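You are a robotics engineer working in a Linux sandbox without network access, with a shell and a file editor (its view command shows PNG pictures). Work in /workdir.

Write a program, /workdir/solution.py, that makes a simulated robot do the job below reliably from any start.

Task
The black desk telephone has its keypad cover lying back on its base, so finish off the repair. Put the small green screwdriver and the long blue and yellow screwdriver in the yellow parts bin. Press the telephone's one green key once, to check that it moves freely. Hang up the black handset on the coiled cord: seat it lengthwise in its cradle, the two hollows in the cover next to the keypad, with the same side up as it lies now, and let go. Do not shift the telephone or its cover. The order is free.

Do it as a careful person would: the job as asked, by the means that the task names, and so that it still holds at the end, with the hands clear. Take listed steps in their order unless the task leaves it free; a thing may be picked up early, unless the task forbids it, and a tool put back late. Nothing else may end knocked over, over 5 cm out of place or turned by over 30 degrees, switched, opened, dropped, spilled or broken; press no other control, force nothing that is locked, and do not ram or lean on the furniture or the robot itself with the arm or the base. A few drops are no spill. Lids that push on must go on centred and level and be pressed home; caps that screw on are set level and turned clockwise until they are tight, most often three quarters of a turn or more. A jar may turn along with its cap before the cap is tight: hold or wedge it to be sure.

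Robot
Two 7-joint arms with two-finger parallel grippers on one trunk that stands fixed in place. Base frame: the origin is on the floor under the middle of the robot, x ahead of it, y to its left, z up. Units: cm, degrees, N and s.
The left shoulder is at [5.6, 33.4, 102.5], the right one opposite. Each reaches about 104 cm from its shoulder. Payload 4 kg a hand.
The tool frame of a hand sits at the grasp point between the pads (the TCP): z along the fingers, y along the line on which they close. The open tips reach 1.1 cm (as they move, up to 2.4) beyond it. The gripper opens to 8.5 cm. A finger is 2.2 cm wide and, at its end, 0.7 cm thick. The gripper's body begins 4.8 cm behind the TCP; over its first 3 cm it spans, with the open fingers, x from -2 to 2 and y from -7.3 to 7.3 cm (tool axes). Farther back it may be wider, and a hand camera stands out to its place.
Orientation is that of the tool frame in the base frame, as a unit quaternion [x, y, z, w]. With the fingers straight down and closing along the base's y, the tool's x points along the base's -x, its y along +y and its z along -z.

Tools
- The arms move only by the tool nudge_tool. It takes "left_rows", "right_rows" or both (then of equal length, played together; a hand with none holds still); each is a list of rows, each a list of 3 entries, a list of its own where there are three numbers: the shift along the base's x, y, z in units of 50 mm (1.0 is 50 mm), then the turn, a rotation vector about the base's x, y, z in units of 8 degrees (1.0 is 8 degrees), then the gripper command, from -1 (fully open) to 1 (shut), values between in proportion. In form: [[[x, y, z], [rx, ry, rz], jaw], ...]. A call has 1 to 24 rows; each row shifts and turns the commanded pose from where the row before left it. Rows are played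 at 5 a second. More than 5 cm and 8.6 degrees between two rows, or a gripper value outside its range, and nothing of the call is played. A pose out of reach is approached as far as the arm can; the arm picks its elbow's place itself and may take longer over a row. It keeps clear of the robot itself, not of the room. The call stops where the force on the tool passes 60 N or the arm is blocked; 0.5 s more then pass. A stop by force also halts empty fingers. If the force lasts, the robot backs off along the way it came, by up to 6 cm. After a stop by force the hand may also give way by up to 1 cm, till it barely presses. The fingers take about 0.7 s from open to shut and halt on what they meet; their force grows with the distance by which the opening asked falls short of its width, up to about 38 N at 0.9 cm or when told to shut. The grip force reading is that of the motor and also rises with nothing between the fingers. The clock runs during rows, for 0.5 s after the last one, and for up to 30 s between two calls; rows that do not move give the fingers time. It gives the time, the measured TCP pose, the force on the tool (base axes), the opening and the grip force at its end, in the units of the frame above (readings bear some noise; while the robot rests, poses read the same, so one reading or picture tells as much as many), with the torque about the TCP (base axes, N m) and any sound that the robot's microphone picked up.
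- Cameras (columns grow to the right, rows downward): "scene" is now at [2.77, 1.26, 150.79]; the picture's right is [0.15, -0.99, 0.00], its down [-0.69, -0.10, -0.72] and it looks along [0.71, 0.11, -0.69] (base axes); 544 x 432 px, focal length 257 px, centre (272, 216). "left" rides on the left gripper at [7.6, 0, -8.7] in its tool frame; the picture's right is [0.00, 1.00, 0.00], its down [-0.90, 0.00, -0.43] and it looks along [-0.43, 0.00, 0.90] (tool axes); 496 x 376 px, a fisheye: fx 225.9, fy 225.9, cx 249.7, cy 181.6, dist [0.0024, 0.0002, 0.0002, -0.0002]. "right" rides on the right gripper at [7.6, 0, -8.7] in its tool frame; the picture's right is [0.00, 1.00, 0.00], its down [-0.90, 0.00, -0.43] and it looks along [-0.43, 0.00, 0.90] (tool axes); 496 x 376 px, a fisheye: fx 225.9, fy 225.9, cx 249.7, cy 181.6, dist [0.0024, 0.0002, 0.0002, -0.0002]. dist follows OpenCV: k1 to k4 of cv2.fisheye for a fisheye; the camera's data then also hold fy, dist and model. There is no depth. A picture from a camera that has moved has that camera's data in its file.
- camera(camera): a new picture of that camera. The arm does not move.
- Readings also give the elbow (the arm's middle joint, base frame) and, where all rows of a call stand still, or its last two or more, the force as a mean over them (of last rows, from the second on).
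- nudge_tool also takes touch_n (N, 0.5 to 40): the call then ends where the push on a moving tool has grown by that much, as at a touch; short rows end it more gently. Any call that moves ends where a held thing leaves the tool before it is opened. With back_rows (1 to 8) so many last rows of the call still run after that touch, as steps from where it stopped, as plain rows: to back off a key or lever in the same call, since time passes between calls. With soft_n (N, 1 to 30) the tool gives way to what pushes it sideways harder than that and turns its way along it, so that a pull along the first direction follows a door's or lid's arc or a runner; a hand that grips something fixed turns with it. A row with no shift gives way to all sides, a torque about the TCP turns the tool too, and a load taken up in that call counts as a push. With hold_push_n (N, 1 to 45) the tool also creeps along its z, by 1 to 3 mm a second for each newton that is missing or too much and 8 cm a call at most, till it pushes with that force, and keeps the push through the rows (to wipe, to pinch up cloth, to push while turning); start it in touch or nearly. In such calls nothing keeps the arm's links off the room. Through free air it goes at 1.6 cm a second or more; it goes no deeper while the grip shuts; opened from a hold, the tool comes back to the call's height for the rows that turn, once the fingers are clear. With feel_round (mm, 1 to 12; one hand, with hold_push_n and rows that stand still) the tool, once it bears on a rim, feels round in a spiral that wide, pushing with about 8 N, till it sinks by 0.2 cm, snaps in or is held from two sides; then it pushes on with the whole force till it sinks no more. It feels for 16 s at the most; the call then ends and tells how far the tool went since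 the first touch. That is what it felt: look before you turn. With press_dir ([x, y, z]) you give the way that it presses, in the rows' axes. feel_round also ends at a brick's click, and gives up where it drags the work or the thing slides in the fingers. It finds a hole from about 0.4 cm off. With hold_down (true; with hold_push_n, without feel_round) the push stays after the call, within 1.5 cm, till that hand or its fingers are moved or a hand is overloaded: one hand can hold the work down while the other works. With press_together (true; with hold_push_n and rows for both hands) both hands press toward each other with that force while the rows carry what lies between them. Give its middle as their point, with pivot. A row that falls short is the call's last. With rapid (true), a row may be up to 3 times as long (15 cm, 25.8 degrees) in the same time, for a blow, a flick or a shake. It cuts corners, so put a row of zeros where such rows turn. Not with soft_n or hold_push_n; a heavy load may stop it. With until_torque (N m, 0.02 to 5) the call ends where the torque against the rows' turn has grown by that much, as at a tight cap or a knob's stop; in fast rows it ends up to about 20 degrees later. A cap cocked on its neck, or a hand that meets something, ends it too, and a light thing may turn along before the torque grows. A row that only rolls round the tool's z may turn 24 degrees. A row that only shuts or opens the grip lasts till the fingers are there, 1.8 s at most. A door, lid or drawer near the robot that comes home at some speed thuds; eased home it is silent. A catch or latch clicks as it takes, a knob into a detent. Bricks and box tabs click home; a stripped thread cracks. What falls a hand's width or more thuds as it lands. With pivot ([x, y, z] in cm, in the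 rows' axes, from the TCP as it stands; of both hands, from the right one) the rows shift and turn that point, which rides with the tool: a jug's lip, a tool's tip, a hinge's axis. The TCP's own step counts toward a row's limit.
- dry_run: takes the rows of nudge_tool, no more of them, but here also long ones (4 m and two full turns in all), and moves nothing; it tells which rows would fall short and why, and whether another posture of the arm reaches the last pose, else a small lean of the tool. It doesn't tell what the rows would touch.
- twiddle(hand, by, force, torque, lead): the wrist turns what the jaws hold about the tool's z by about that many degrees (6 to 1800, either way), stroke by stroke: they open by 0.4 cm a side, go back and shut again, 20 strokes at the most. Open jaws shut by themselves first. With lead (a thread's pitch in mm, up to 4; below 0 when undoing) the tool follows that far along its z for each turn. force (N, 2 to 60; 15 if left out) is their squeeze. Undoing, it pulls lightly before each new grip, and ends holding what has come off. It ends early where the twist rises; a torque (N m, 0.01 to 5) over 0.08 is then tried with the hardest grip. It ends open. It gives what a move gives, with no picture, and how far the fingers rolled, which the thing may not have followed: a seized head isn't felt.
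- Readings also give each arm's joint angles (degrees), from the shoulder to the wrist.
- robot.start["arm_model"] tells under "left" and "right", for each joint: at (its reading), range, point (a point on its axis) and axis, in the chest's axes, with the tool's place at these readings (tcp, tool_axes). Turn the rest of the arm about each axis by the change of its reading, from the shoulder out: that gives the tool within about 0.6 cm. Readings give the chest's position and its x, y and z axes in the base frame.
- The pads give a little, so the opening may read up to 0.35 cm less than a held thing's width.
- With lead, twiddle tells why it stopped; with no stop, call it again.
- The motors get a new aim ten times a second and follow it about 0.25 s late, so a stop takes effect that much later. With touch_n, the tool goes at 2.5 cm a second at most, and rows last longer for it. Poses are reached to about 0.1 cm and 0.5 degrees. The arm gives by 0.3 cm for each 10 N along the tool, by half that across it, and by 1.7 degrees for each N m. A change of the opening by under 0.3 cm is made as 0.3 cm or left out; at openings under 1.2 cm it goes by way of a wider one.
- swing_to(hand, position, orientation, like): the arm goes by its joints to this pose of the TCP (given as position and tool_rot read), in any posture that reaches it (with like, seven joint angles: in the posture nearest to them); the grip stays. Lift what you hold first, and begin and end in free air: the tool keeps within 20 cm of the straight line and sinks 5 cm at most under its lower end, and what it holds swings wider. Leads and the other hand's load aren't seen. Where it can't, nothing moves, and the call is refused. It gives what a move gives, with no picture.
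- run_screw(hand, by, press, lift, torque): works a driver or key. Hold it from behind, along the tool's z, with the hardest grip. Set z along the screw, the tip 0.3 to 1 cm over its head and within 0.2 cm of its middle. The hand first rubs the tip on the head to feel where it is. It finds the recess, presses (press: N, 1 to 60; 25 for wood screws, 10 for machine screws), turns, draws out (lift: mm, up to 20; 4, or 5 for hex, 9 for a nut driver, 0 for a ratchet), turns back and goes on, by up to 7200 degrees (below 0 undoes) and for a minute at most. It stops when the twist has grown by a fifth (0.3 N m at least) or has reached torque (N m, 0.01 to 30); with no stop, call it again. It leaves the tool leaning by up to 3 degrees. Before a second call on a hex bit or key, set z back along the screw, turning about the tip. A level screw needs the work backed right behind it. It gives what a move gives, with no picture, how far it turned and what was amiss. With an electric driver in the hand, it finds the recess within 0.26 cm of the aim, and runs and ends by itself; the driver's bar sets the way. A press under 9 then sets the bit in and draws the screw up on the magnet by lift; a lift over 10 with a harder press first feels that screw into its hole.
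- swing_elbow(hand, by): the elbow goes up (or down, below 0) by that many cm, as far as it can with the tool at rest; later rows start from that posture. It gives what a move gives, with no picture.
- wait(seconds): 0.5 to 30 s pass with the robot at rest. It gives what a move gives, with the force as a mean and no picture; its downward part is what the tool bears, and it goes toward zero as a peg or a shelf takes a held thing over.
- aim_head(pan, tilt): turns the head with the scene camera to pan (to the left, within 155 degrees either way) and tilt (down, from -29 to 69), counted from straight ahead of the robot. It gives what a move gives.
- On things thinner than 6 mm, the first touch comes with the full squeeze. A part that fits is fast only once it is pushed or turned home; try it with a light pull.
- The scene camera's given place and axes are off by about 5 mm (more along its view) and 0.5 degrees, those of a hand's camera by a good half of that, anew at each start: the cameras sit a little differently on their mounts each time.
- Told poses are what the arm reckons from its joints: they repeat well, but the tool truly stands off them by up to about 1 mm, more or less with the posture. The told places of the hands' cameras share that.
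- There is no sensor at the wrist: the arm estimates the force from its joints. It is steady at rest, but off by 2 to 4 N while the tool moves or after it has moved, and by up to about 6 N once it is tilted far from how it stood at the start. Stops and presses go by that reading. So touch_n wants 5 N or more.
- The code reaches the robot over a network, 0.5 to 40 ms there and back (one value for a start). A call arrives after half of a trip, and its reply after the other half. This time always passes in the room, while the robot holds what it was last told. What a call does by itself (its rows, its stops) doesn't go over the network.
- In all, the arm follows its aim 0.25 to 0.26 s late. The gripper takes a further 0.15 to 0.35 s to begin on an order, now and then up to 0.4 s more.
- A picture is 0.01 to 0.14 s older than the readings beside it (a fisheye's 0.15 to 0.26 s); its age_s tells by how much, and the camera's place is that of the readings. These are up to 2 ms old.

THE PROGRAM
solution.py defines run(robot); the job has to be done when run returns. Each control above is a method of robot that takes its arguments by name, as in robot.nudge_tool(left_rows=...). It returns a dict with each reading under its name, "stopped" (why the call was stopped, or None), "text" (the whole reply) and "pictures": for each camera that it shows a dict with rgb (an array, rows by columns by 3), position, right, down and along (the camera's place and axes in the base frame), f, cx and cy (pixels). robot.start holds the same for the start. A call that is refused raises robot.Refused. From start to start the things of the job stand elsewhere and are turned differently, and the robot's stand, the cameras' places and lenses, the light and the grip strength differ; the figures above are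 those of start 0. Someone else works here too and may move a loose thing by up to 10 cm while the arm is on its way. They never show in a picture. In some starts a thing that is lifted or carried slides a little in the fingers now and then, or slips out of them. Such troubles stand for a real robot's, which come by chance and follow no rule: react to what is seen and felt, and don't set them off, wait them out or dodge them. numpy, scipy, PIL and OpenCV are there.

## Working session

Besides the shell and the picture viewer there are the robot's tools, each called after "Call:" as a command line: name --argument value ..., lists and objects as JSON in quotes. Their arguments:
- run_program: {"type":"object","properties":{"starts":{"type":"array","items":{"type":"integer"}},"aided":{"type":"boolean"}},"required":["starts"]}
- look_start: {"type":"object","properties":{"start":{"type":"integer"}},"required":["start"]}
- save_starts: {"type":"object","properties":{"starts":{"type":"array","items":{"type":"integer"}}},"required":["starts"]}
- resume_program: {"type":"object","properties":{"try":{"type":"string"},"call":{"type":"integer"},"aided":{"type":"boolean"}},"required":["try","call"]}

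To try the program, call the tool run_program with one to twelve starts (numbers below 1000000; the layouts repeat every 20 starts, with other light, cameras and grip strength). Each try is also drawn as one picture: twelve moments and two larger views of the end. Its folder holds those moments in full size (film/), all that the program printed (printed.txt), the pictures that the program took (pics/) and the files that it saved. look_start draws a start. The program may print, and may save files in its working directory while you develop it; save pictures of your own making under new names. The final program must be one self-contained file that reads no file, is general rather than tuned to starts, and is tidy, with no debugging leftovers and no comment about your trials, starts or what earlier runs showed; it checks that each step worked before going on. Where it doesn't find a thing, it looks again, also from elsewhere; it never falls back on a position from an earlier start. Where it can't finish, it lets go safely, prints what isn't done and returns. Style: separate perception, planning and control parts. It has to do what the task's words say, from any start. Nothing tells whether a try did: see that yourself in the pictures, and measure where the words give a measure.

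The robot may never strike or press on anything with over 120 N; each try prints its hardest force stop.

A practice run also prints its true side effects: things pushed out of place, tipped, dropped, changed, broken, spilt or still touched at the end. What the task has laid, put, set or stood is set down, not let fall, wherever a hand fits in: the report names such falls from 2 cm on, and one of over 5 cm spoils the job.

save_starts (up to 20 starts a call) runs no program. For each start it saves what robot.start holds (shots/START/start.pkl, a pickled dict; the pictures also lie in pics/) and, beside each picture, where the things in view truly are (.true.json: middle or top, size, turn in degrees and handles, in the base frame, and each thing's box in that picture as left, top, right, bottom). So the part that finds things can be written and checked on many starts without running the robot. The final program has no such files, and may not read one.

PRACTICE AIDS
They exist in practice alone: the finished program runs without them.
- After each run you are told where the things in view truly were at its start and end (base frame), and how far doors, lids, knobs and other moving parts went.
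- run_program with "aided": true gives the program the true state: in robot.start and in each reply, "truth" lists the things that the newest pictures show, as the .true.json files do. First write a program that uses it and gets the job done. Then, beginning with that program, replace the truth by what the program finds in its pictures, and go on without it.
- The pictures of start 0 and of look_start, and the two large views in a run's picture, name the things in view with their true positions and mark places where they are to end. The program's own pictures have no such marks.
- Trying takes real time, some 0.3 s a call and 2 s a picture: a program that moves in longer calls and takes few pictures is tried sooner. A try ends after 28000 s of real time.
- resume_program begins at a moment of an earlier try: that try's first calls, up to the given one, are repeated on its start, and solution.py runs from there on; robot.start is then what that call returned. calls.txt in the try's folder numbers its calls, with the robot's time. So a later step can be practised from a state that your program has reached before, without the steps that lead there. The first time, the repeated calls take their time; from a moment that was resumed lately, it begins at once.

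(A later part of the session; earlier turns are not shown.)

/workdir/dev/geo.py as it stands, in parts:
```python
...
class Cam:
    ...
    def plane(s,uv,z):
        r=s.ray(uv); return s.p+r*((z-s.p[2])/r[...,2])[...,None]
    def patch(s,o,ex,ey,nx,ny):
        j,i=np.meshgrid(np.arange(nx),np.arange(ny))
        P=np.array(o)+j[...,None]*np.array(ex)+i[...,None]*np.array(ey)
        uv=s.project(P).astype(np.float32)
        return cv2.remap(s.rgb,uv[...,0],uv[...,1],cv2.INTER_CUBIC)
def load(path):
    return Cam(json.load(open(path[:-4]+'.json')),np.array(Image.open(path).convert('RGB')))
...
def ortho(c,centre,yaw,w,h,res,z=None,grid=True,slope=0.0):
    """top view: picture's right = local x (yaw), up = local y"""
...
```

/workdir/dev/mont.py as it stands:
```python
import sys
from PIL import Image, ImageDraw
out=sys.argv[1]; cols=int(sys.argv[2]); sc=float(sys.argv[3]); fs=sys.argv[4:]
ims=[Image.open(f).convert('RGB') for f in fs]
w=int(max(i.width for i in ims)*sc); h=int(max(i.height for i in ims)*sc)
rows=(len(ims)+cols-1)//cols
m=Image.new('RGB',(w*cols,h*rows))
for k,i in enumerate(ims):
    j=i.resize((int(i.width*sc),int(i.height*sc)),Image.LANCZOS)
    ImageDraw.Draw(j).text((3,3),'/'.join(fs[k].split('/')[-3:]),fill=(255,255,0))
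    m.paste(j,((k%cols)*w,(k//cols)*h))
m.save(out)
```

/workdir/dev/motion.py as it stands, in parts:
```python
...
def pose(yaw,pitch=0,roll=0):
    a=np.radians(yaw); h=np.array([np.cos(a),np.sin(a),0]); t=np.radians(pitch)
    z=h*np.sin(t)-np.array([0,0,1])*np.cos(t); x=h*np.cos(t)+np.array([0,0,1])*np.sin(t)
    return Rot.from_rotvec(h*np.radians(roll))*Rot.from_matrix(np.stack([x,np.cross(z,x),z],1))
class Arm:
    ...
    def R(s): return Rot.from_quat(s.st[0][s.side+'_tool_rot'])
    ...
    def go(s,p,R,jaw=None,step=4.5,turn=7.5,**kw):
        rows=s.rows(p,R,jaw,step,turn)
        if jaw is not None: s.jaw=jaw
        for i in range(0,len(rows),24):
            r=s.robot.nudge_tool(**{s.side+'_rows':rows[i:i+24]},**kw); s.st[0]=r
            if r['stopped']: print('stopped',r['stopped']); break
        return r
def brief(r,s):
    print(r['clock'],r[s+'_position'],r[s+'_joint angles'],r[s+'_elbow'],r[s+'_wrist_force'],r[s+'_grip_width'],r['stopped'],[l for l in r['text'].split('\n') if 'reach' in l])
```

Call:
run_program --starts '[2]'

```text
start 2: the program ran to its end; ended at 94 s after 72 calls; force stops 0; side effects: door is still touched; picture: runs/005_start2/film.png
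truly, at the start (base frame, cm): green screwdriver middle [69.9, 17.6, 75.6], turned 135.0 degrees; parts bin middle [56.9, 25.8, 81.2], turned -45.0 degrees; blue screwdriver middle [66.0, -14.7, 75.9], turned -141.0 degrees; telephone handset middle [37.2, 10.5, 77.0], turned 166.0 degrees; handset cradle top [49.8, -6.3, 77.7], turned -45.0 degrees; star key middle [49.2, -13.5, 78.2], slid to -0.0 (shut 0.0, open 0.2); zero key middle [50.8, -15.1, 78.2], slid to -0.0 (shut 0.0, open 0.2); coiled cord middle [42.7, 14.0, 75.5]; hash key middle [52.4, -16.7, 78.2], slid to -0.0 (shut 0.0, open 0.2); telephone cover middle [54.4, -9.3, 78.0], turned -45.0 degrees; hook switch middle [54.7, -1.4, 78.6], slid to -0.0 (shut 0.0, open 0.6); telephone base middle [56.1, -7.8, 76.7], turned -46.0 degrees; smartphone middle [66.7, -25.1, 79.5], turned -40.0 degrees; strip of black tape middle [30.6, -2.0, 75.0], turned -45.0 degrees
truly, at the end (base frame, cm): green screwdriver middle [69.9, 17.6, 75.6], turned 135.0 degrees; parts bin middle [56.9, 25.8, 81.2], turned -45.0 degrees; blue screwdriver middle [66.0, -14.7, 75.9], turned -141.0 degrees; speaker key middle [54.2, -18.4, 78.2], slid to -0.0 (shut 0.0, open 0.2); telephone handset middle [37.2, 10.5, 77.0], turned 166.0 degrees; handset cradle top [49.8, -6.3, 77.7], turned -45.0 degrees; memory one key middle [57.1, -10.9, 78.8], slid to -0.0 (shut 0.0, open 0.2); hold key middle [55.9, -9.7, 78.8], slid to -0.0 (shut 0.0, open 0.2); two key middle [54.7, -11.2, 78.7], slid to -0.0 (shut 0.0, open 0.2); three key middle [56.3, -12.8, 78.7], slid to -0.0 (shut 0.0, open 0.2); delete key middle [58.4, -9.7, 79.0], slid to -0.0 (shut 0.0, open 0.2); exit key middle [57.2, -8.4, 79.0], slid to -0.0 (shut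 0.0, open 0.2); memory two key middle [58.3, -12.1, 78.8], slid to -0.0 (shut 0.0, open 0.2); mute key middle [54.7, -8.4, 78.8], slid to -0.0 (shut 0.0, open 0.2); one key middle [53.1, -9.7, 78.7], slid to -0.0 (shut 0.0, open 0.2); five key middle [53.4, -12.5, 78.5], slid to -0.0 (shut 0.0, open 0.2)
truly, parts that move: star key slides from 0 (shut) to 2 (open) mm: -0 at the start, -0 to -0 on the way, -0 at the end; zero key slides from 0 (shut) to 2 (open) mm: -0 at the start, -0 to -0 on the way, -0 at the end; hash key slides from 0 (shut) to 2 (open) mm: -0 at the start, -0 to -0 on the way, -0 at the end; hook switch slides from 0 (shut) to 6 (open) mm: -0 at the start, -0 to -0 on the way, -0 at the end; volume key slides from 0 (shut) to 2 (open) mm: -0 at the start, -0 to -0 on the way, -0 at the end; mute key slides from 0 (shut) to 2 (open) mm: -0 at the start, -0 to -0 on the way, -0 at the end; hold key slides from 0 (shut) to 2 (open) mm: -0 at the start, -0 to -0 on the way, -0 at the end; one key slides from 0 (shut) to 2 (open) mm: -0 at the start, -0 to -0 on the way, -0 at the end
8.52 None []
21.1 [48.47, 17.37, 95.93] [75.2, 34.0, 31.0, 110.6, 48.8, 55.2, -128.0] [12.69, 10.09, 137.19] [1.4, -2.3, 2.6] 8.52 None []
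25.6 [61.78, 20.93, 98.92] [1.2, 45.2, -30.1, 54.4, 22.5, 89.5, 19.7] [35.6, 32.99, 132.31] [0.8, -0.1, -0.1] 8.52 None []
stopped stopped in row 8 (left hand): the arm was blocked; the commanded pose is now the measured one
29.2 [48.51, 34.08, 96.09] [-87.4, 55.1, -82.4, 127.4, 17.8, 14.9, 54.1] [6.52, 67.1, 127.11] [0.0, -0.3, 2.2] 8.52 None []
35.1 [54.71, 23.65, 93.78] [71.3, 49.6, 83.3, 101.8, -39.6, 54.6, -26.2] [17.39, 2.59, 129.31] [-0.2, 1.1, -0.9] 8.52 None []
39.7 [52.35, -11.46, 93.36] [76.4, 67.8, 79.6, 47.0, -43.0, 90.8, -73.3] [16.19, -4.78, 117.79] [-0.5, 0.1, -1.0] 8.52 None []
42.2 [56.33, -7.34, 91.43] [59.7, 62.8, 68.7, 49.2, -55.8, 92.8, -59.6] [25.81, 1.0, 121.2] [0.8, 2.3, -0.2] 8.52 None []
45.2 [48.68, -15.06, 88.93] [85.2, 82.7, 87.7, 37.9, -33.8, 94.3, -88.5] [10.61, -8.6, 107.2] [0.0, -1.1, 2.4] 8.52 None []
49.8 [56.36, -11.3, 91.43] [54.6, 61.4, 49.5, 38.5, -41.8, 90.7, 18.9] [28.2, 3.18, 122.21] [1.9, 0.2, -0.3] 8.52 None []
54.1 [48.08, -2.87, 88.16] [75.1, 47.0, 55.7, 135.3, -143.1, 59.2, 133.2] [14.79, 3.1, 130.8] [-1.1, -0.1, 2.7] 8.52 None []
57.9 [51.13, -17.0, 84.26] [54.8, 51.2, -5.0, 71.0, -146.2, -48.8, 102.0] [25.29, 6.5, 128.9] [0.4, 1.7, 0.0] 8.52 None []
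60.6 [47.6, -4.16, 84.94] [23.2, 36.4, -25.3, 107.7, -134.5, -18.0, 142.7] [29.0, 23.79, 136.52] [0.0, 1.1, 1.2] 8.52 None []
64.4 [34.26, 11.17, 87.8] [54.3, 12.7, 5.3, 139.0, -120.1, -14.9, 88.2] [11.87, 25.8, 143.51] [0.5, 0.4, 0.9] 8.52 None []
67.9 [43.43, 8.88, 86.33] [7.8, 54.3, -42.6, 74.8, -158.3, -84.9, 144.4] [39.72, 29.1, 127.4] [0.0, -0.5, 0.7] 8.52 None []
72.5 [37.72, 12.2, 90.03] [-10.6, 99.5, -137.5, 115.7, -103.1, -117.3, 175.2] [46.6, 42.33, 96.01] [-0.8, 2.3, -1.0] 8.52 None []
78.4 [67.01, 17.67, 96.54] [-16.7, 73.4, -105.0, 82.9, -81.4, -97.2, 114.2] [44.09, 45.81, 115.13] [1.5, 0.6, -0.1] 8.52 None []
81.3 [67.75, 19.65, 88.47] [-27.5, 86.8, -109.3, 84.0, -86.1, -85.0, 168.3] [42.6, 53.6, 105.41] [-0.6, 1.5, -0.4] 8.52 None []
stopped stopped in row 4 (left hand): the arm was blocked (forearm on something outside); the commanded pose is now the measured one
88.7 [39.3, 2.11, 89.84] [9.6, 28.2, -36.8, 113.7, 5.3, 22.6, 31.3] [25.42, -30.42, 139.7] [0.2, -0.7, -2.9] 8.52 None []
92.4 [55.16, -11.65, 83.57] [-13.9, 86.1, -64.6, 42.8, 12.3, 99.4, 112.3] [46.51, -44.0, 105.91] [-2.4, 2.6, -3.4] 8.52 None []
```

```bash
cd /workdir; head -9 runs/005_start2/printed.txt | cut -c1-300; ls runs/005_start2/pics/*.png | xargs -n1 basename | tr '\n' ' '; F=($(ls runs/005_start2/pics/*.png | grep -v 000_ | grep -v scene)); python3 dev/mont.py view/a.png 3 1.25 ${F[0]} ${F[1]} ${F[2]} ${F[3]} ${F[4]} ${F[5]};  python3 dev/mont.py view/b.png 3 1.25 ${F[6]} ${F[8]} ${F[10]} ${F[11]} ${F[12]} ${F[19]}
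```

```text
3.1 [34.93, -45.03, 112.06] [-40.8, 0.4, -18.0, 92.4, 0.0, 87.2, 112.7] [5.72, -33.52, 144.6] [-2.3, 0.3, -1.0] 8.52 None []
6.1 [35.1, -45.06, 111.93] [-38.1, 0.7, -15.5, 92.4, 0.1, 87.1, 22.8] [6.0, -33.7, 144.6] [-0.8, 0.7, -1.9] 8.52 None []
9.2 [40.06, 20.0, 112.01] [6.2, 7.8, -17.0, 84.8, 2.2, 87.9, 66.7] [11.59, 33.0, 144.18] [0.5, -2.1, 0.2] 8.52 None []
12.1 [39.89, 19.93, 112.0] [13.0, 7.2, -9.4, 85.2, 1.4, 87.9, -22.5] [11.2, 32.41, 144.2] [2.5, -0.2, 0.1] 8.52 None []
15.1 [54.88, 23.77, 99.97] [25.4, 21.4, 0.8, 94.2, 27.4, 58.3, -82.7] [20.1, 26.91, 141.59] [0.6, -1.3, 0.1] 8.52 None []
17.7 [61.72, 30.69, 98.74] [-2.5, 39.4, -5.8, 60.8, 0.0, 83.1, -46.8] [32.61, 34.71, 135.01] [1.9, -0.5, 1.0] 8.52 None []
21.1 [48.47, 17.37, 95.93] [75.2, 34.0, 31.0, 110.6, 48.8, 55.2, -128.0] [12.69, 10.09, 137.19] [1.4, -2.3, 2.6] 8.52 None []
25.6 [61.78, 20.93, 98.92] [1.2, 45.2, -30.1, 54.4, 22.5, 89.5, 19.7] [35.6, 32.99, 132.31] [0.8, -0.1, -0.1] 8.52 None []
stopped stopped in row 8 (left hand): the arm was blocked; the commanded pose is now the measured one
000_left.png 000_right.png 000_scene.png 007_scene.png 010_left.png 014_left.png 017_left.png 021_left.png 024_left.png 028_left.png 033_left.png 036_left.png 040_left.png 043_left.png 047_left.png 050_left.png 054_left.png 058_left.png 062_left.png 066_left.png 071_left.png 074_left.png 081_right.png 084_right.png 086_scene.png 
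```

View /workdir/view/a.png

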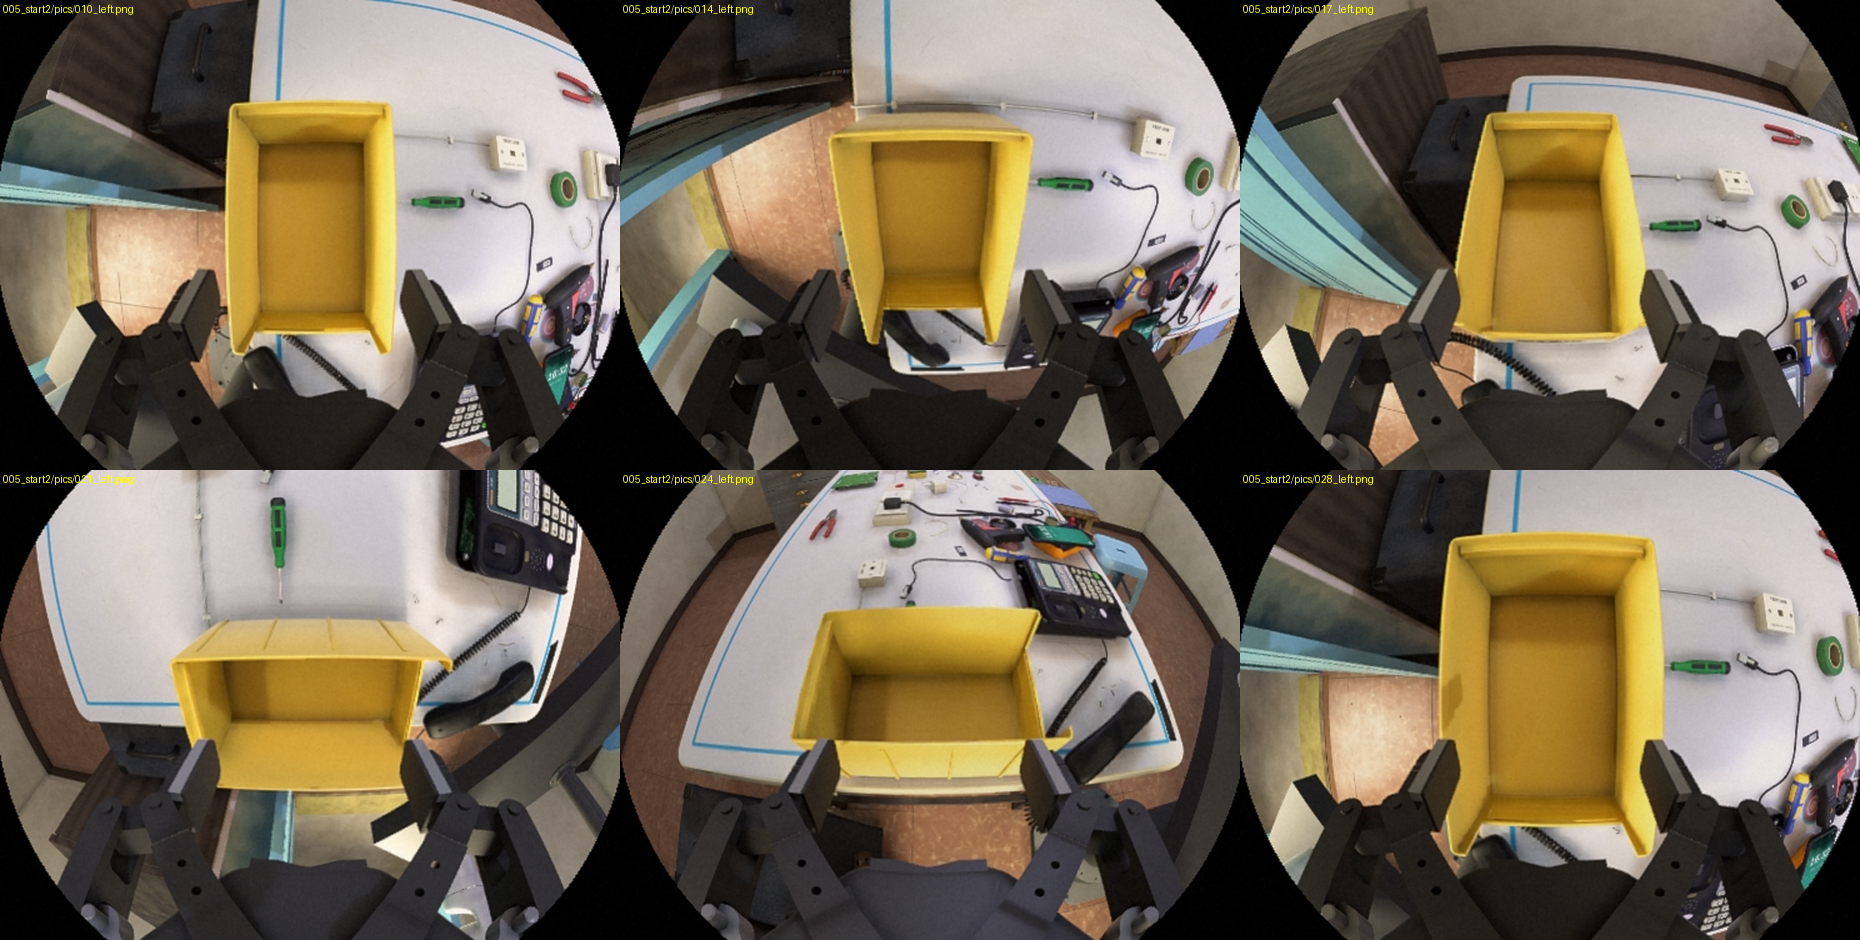

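View /workdir/view/b.png

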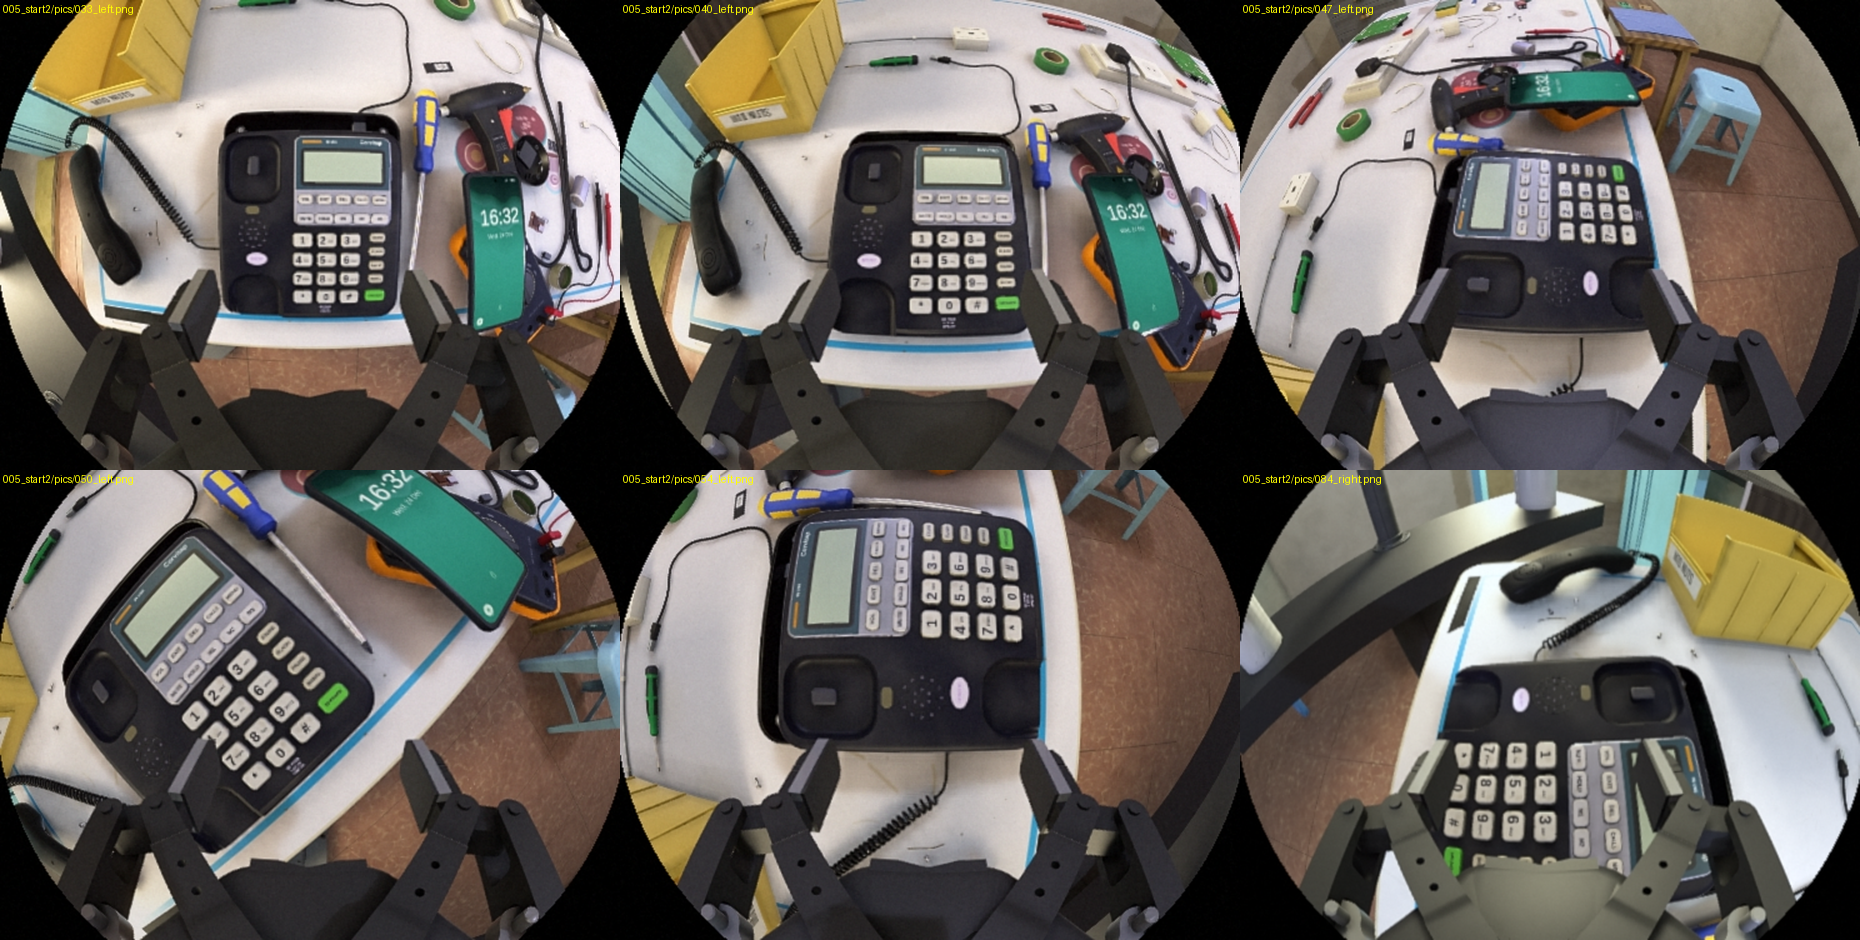

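```bash
cd /workdir; cat > dev/m1.py <<'E'
import sys; sys.path.insert(0,'dev')
from geo import *
P='runs/005_start2/pics/'
c=load(P+'028_left.png'); c2=load(P+'010_left.png')
a=ortho(c,[56.9,25.8,87.5],-45,20,30,0.04)
b=ortho(c,[56.9,25.8,75.3],-45,20,30,0.04)
d=ortho(c2,[56.9,25.8,81.5],-45,20,30,0.04)
# side wall (right, local x=+7) from outside
s=load(P+'084_right.png'); s2=load(P+'021_left.png')
ex=np.array([.7071,-.7071,0]); ey=np.array([.7071,.7071,0])
def side(s,xoff):
    im=s.patch(np.array([56.9,25.8,90])+ex*xoff-ey*15,ey*0.04,[0,0,-0.04],750,400)
    for k in range(-15,15): cv2.line(im,(int((k+15)/.04),0),(int((k+15)/.04),12 if k%5==0 else 5),(255,0,255))
    for k in range(75,90): cv2.line(im,(0,int((90-k)/.04)),(12 if k%5==0 else 5,int((90-k)/.04)),(255,0,255))
    return im
top=np.hstack([a,b,d]); bot=np.hstack([side(s,7.0),side(load(P+'024_left.png'),7.0)])
Image.fromarray(np.vstack([top,bot])).save('view/a.png')
E
python3 dev/m1.py
```

```text
(no output)
```

View /workdir/view/a.png

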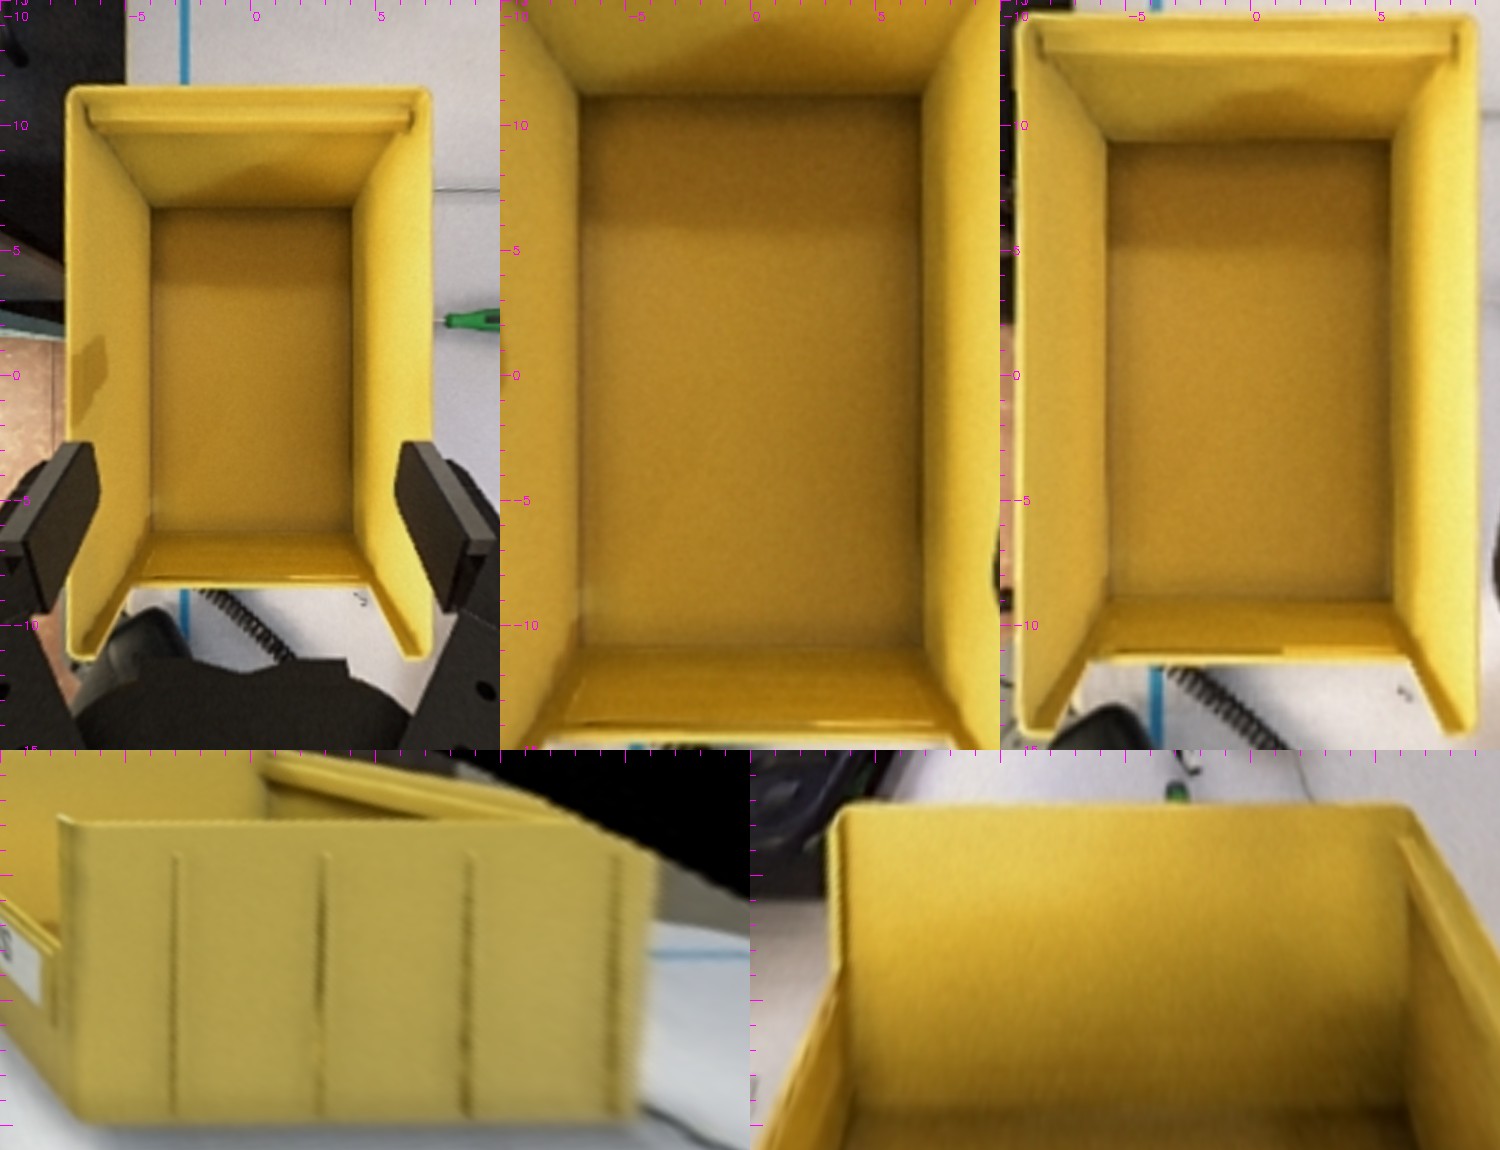

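```bash
cd /workdir; cat > dev/m2.py <<'E'
import sys; sys.path.insert(0,'dev')
from geo import *
import glob
np.set_printoptions(precision=2,suppress=True,linewidth=150)
acc={}
for i in range(20):
    th={}
    for c in ['scene','left','right']:
        for t in json.load(open(f'shots/{i}/pics/000_{c}.true.json'))['things']: th.setdefault(t['name'],t)
    o=np.array(th['handset cradle']['top'])
    for n,t in th.items():
        d=np.array(t.get('centre',t.get('top')))-o
        acc.setdefault(n,[]).append([(d[0]-d[1])*.7071,(d[0]+d[1])*.7071,d[2]+o[2]])
        if n=='green screwdriver': print(i,np.array(acc[n][-1]),t['yaw']+45,end=' | ')
print()
for n,v in acc.items(): print(n,len(v),np.mean(v,0))
P='runs/005_start2/pics/'
a=ortho(load(P+'033_left.png'),[54.4,-9.3,78.85],-45,32,26,0.035,slope=0.088)
b=ortho(load('runs/004_start2/pics/082_right.png'),[66.0,-14.7,76.2],-51,16,26,0.035)
g=ortho(load(P+'021_left.png'),[69.9,17.6,75.7],45,5,26,0.035)
h=ortho(load(P+'058_left.png'),[37.2,10.5,78],-14,10,26,0.035)
Image.fromarray(np.hstack([a,b,g,h])).save('view/a.png')
E
python3 dev/m2.py
```

```text
0 [-2.12 22.2  75.6 ] 68.0 | 1 [-5.02 34.01 75.6 ] 81.0 | 2 [-2.69 31.11 75.6 ] 180.0 | 3 [ 0.64 24.82 75.6 ] 66.0 | 4 [-6.22  7.21 75.6 ] -86.0 | 6 [ 0.92 22.56 75.6 ] -26.0 | 7 [-0.92 23.55 75.6 ] 148.0 | 8 [ 3.96 23.62 75.6 ] 78.0 | 9 [ 1.56 19.23 75.6 ] -11.0 | 10 [-2.26 22.63 75.6 ] 61.0 | 11 [ 0.   28.43 75.6 ] -110.0 | 12 [-3.25 28.14 75.6 ] 140.0 | 13 [-0.21 20.29 75.6 ] 31.0 | 14 [-2.26 30.97 75.6 ] 167.0 | 15 [-4.24 23.48 75.6 ] -130.0 | 16 [-2.26 24.47 75.6 ] -121.0 | 17 [ 5.8  20.08 75.6 ] -87.0 | 18 [ 0.14 21.64 75.6 ] 109.0 | 19 [-1.27 20.22 75.6 ] 128.0 | 
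green screwdriver 19 [-1.04 23.61 75.6 ]
parts bin 20 [-17.71  27.73  81.2 ]
blue screwdriver 20 [17.36  5.52 75.9 ]
telephone handset 20 [-20.84   3.02  77.  ]
handset cradle 20 [ 0.   0.  77.7]
coiled cord 14 [-19.39   9.36  75.5 ]
strip of black tape 19 [-16.64 -10.56  75.  ]
star key 6 [ 4.68 -5.53 78.2 ]
seven key 4 [ 4.7  -3.71 78.3 ]
zero key 5 [ 6.93 -5.52 78.2 ]
four key 3 [ 4.69 -1.86 78.5 ]
five key 3 [ 6.93 -1.84 78.5 ]
one key 2 [ 4.74 -0.07 78.7 ]
six key 2 [ 9.16 -1.87 78.5 ]
telephone cover 11 [ 5.3   1.15 78.  ]
telephone base 9 [ 5.43  3.39 76.7 ]
smartphone 6 [25.18 -1.38 79.5 ]
hash key 3 [ 9.19 -5.52 78.2 ]
hook switch 2 [ 0.    6.93 78.6 ]
blue door 1 [-91.85  37.83 102.9 ]
speaker key 2 [11.67 -5.44 78.2 ]
eight key 3 [ 6.91 -3.7  78.3 ]
nine key 1 [ 9.19 -3.68 78.3 ]
```

View /workdir/view/a.png

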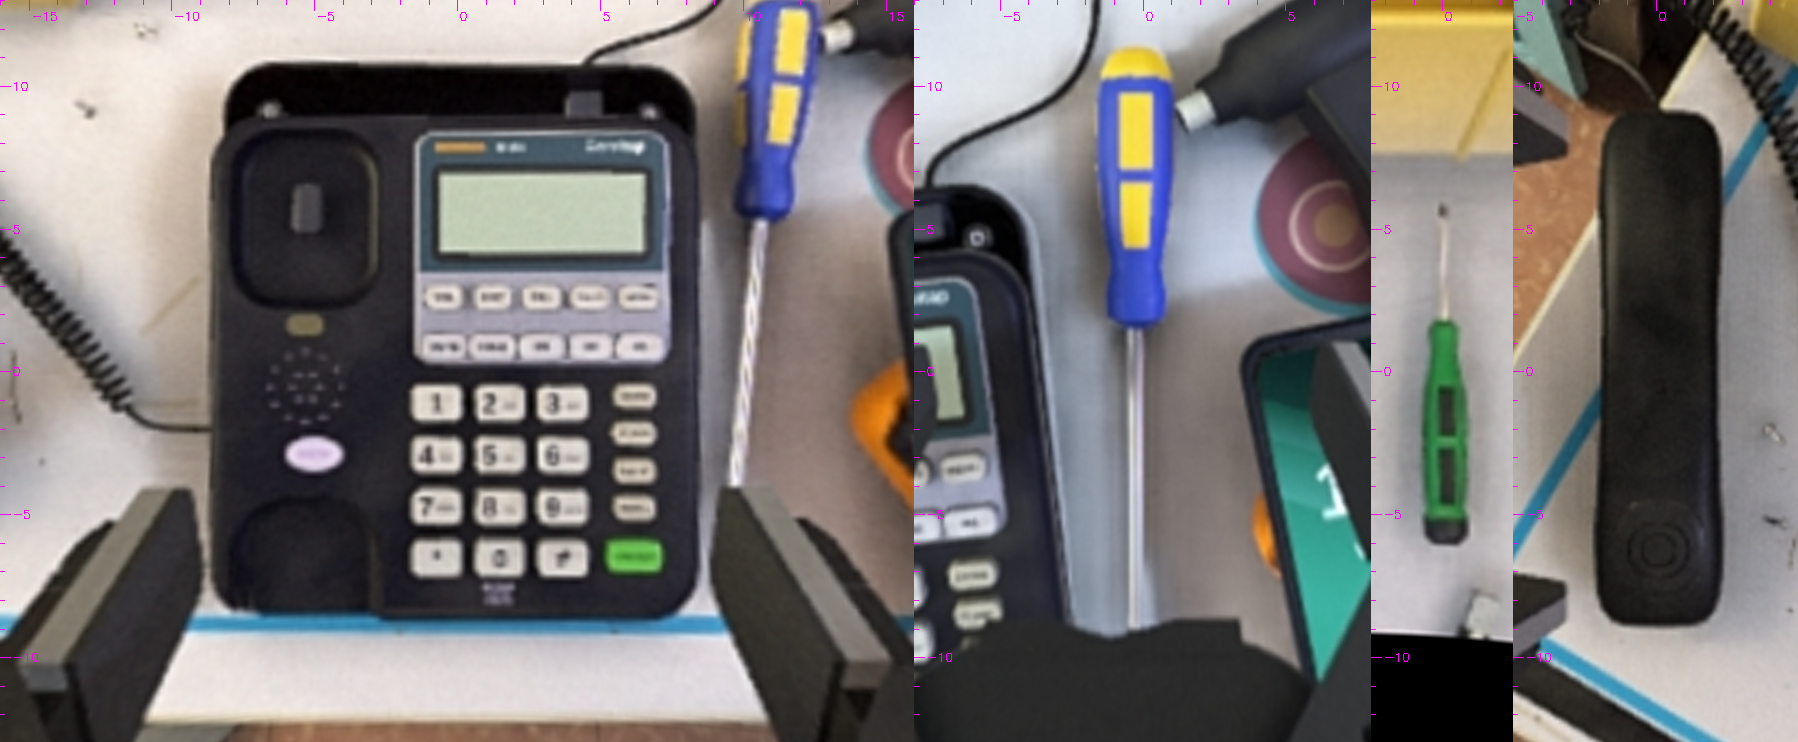

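```bash
cd /workdir; cat > dev/m3.py <<'E'
import sys; sys.path.insert(0,'dev')
from geo import *
P='runs/005_start2/pics/'
a=np.radians(76); ey=np.array([np.cos(a),np.sin(a),0]); ex=np.array([np.sin(a),-np.cos(a),0])
def side(s,xoff):
    im=s.patch(np.array([37.2,10.5,82])+ex*xoff-ey*12,ey*0.03,[0,0,-0.03],800,300)
    im=(255*(im/255.)**0.55).astype(np.uint8)
    for k in range(-12,12): cv2.line(im,(int((k+12)/.03),0),(int((k+12)/.03),12 if k%5==0 else 5),(255,0,255))
    for k in range(73,82): cv2.line(im,(0,int((82-k)/.03)),(12 if k%5==0 else 5,int((82-k)/.03)),(255,0,255))
    return im
top=np.hstack([side(load(P+'062_left.png'),2.0),side(load(P+'084_right.png'),2.0)])
def crop(f,b):
    im=np.array(Image.open(f).crop(b).resize((800,420),Image.LANCZOS)); return (255*(im/255.)**0.55).astype(np.uint8)
bot=np.hstack([crop(P+'047_left.png',(120,170,360,296)),crop(P+'084_right.png',(160,130,400,256))])
Image.fromarray(np.vstack([top,bot])).save('view/a.png')
# door: bottom edge on the floor from scene pictures
c=load('shots/0/pics/000_scene.png')
for uv in [(175,341),(118,372)]:
    p=c.plane(np.array(uv,float),1.0); print('door bottom',p, 'rel bin',p[:2]-[71.1,32.9])
cs=[load(f'shots/{i}/pics/000_scene.png') for i in (0,2)]
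# finger tips spread
for side_ in ('left','right'):
    ims=[np.array(Image.open(f'shots/{i}/pics/000_{side_}.png')) for i in range(20)]
    print(side_,[ (json.load(open(f'shots/{i}/pics/000_{side_}.json'))['cx'],json.load(open(f'shots/{i}/pics/000_{side_}.json'))['f']) for i in range(0,20,4)])
    Image.fromarray(np.mean(ims,0).astype(np.uint8)).save(f'view/mean_{side_}.png')
    Image.fromarray(np.max(ims,0).astype(np.uint8)).save(f'view/max_{side_}.png')
E
python3 dev/m3.py; python3 dev/mont.py view/b.png 2 1.5 view/mean_left.png view/mean_right.png
```

```text
door bottom [48.8233286  63.01102524  1.        ] rel bin [-22.2766714   30.11102524]
door bottom [29.92701837 85.68223692  1.        ] rel bin [-41.17298163  52.78223692]
left [(249.7, 225.9), (249.7, 225.9), (249.7, 225.9), (249.7, 225.9), (249.7, 225.9)]
right [(249.7, 225.9), (249.7, 225.9), (249.7, 225.9), (249.7, 225.9), (249.7, 225.9)]
```

View /workdir/view/a.png

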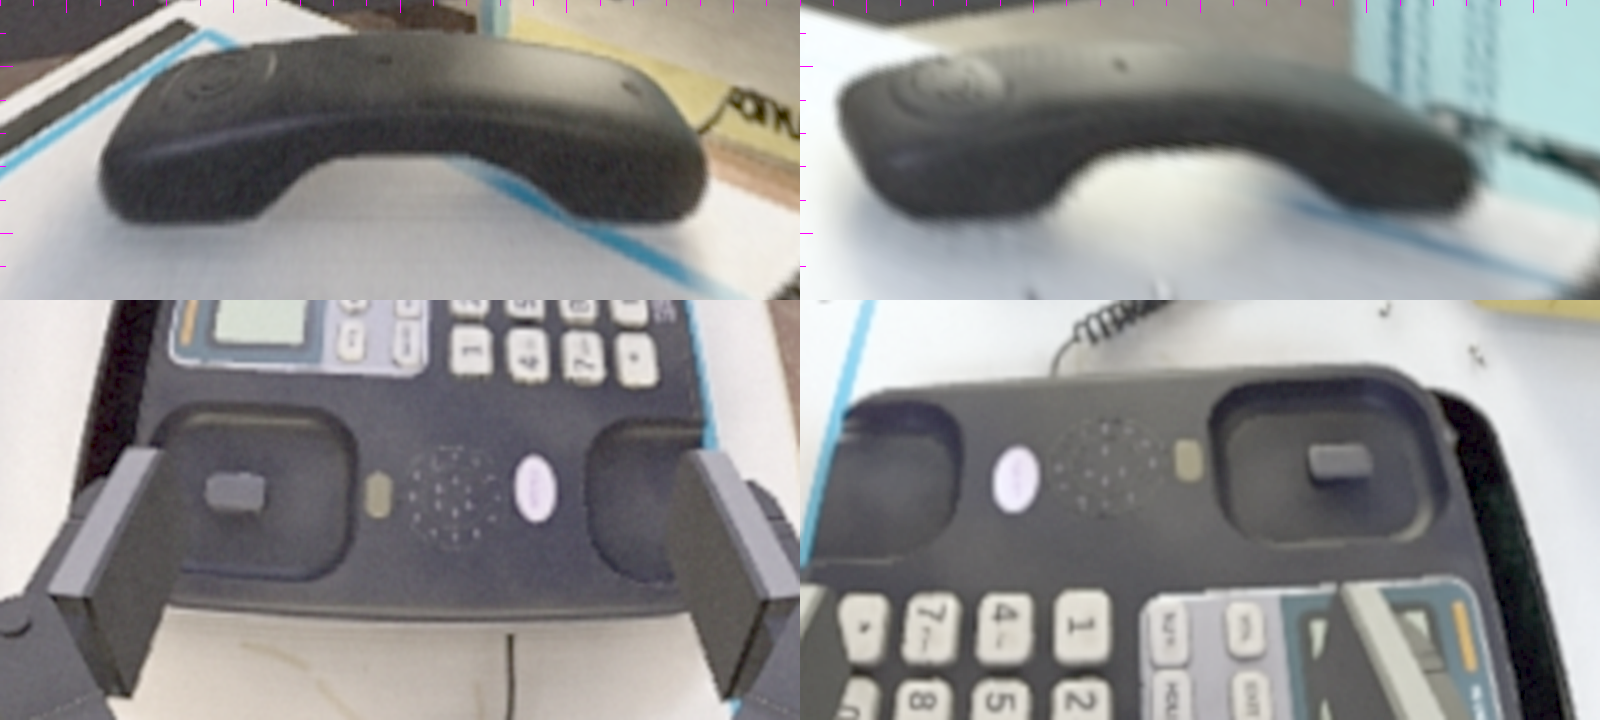

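View /workdir/view/b.png

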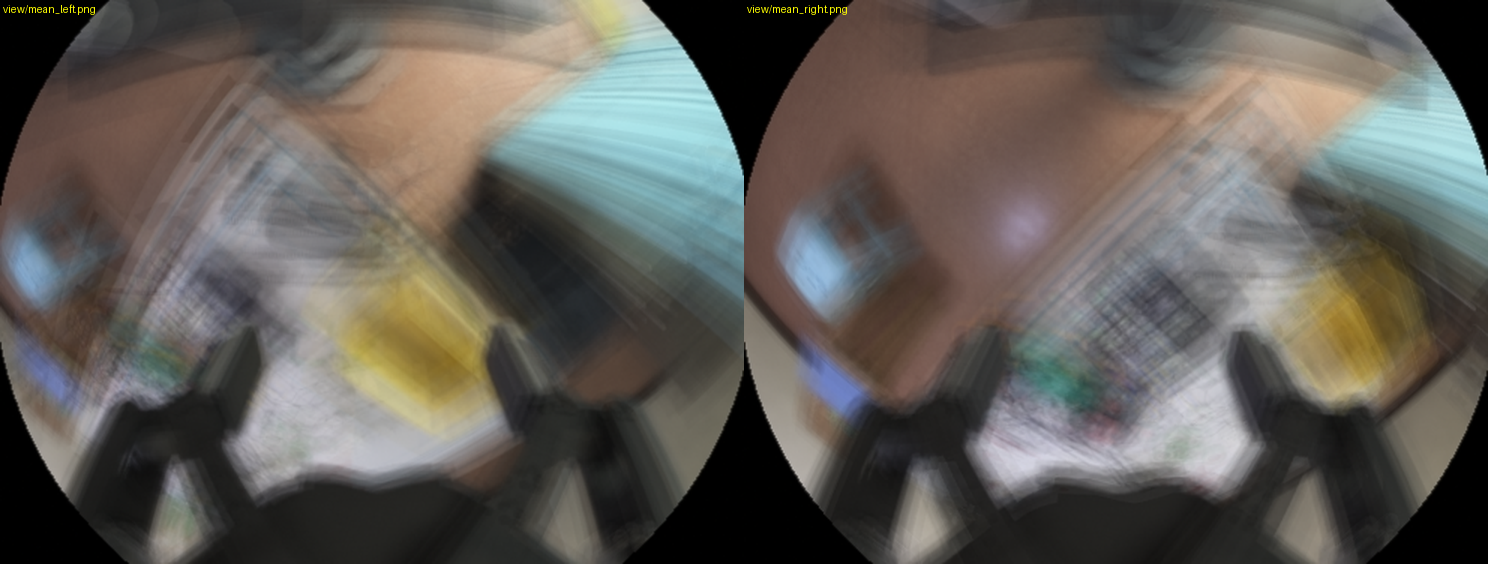

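```bash
cd /workdir; cat dev/motion.py > solution.py; cat >> solution.py <<'E'
def run(robot):
    st=[robot.start]
    L=Arm(robot,'left',st); R=Arm(robot,'right',st)
    def up(A):
        try:
            r=robot.swing_elbow(hand=A.side,by=15); st[0]=r; brief(r,A.side); print('   ',[l for l in r['text'].split('\n') if 'elbow' in l and '_elbow' not in l])
        except robot.Refused as e: print('refused',e)
    up(L); up(R)
    r=L.go([24,28,118],pose(180,0)); brief(r,'left'); up(L)
    r=R.go([24,-28,118],pose(180,0)); brief(r,'right'); up(R)
    r=R.go([24,-28,118],pose(90,0)); brief(r,'right')
    r=R.go([24,-28,118],pose(0,0)); brief(r,'right'); up(R)
    r=L.go([24,28,118],pose(-90,0)); brief(r,'left')
    r=L.go([24,28,118],pose(0,0)); brief(r,'left'); up(L)
    robot.camera(camera='scene')
    r=R.go([55,-12,100],pose(0,0)); brief(r,'right'); up(R)
    r=L.go([55,22,112],pose(-90,0)); brief(r,'left'); up(L)
    r=L.go([55,14,103],pose(-90,65)); brief(r,'left')
    for hd,j in ((0,-1),(90,-1),(90,0.37),(90,1)):
        r=R.go([55,-12,95],pose(hd,0),jaw=j); r=robot.wait(seconds=1.0); st[0]=r; brief(r,'right'); print(r['right_tool_rot'])
        robot.camera(camera='left')
    r=L.go([55,22,112],pose(-90,0)); brief(r,'left'); up(L)
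    t=r['clock']
    r=robot.swing_to(hand='left',position=[60,30,100],orientation=list(pose(45,20).as_quat()),like=[0,30,0,70,20,60,-45]); brief(r,'left'); print(r['clock']-t)
E
```

```text
(no output)
```

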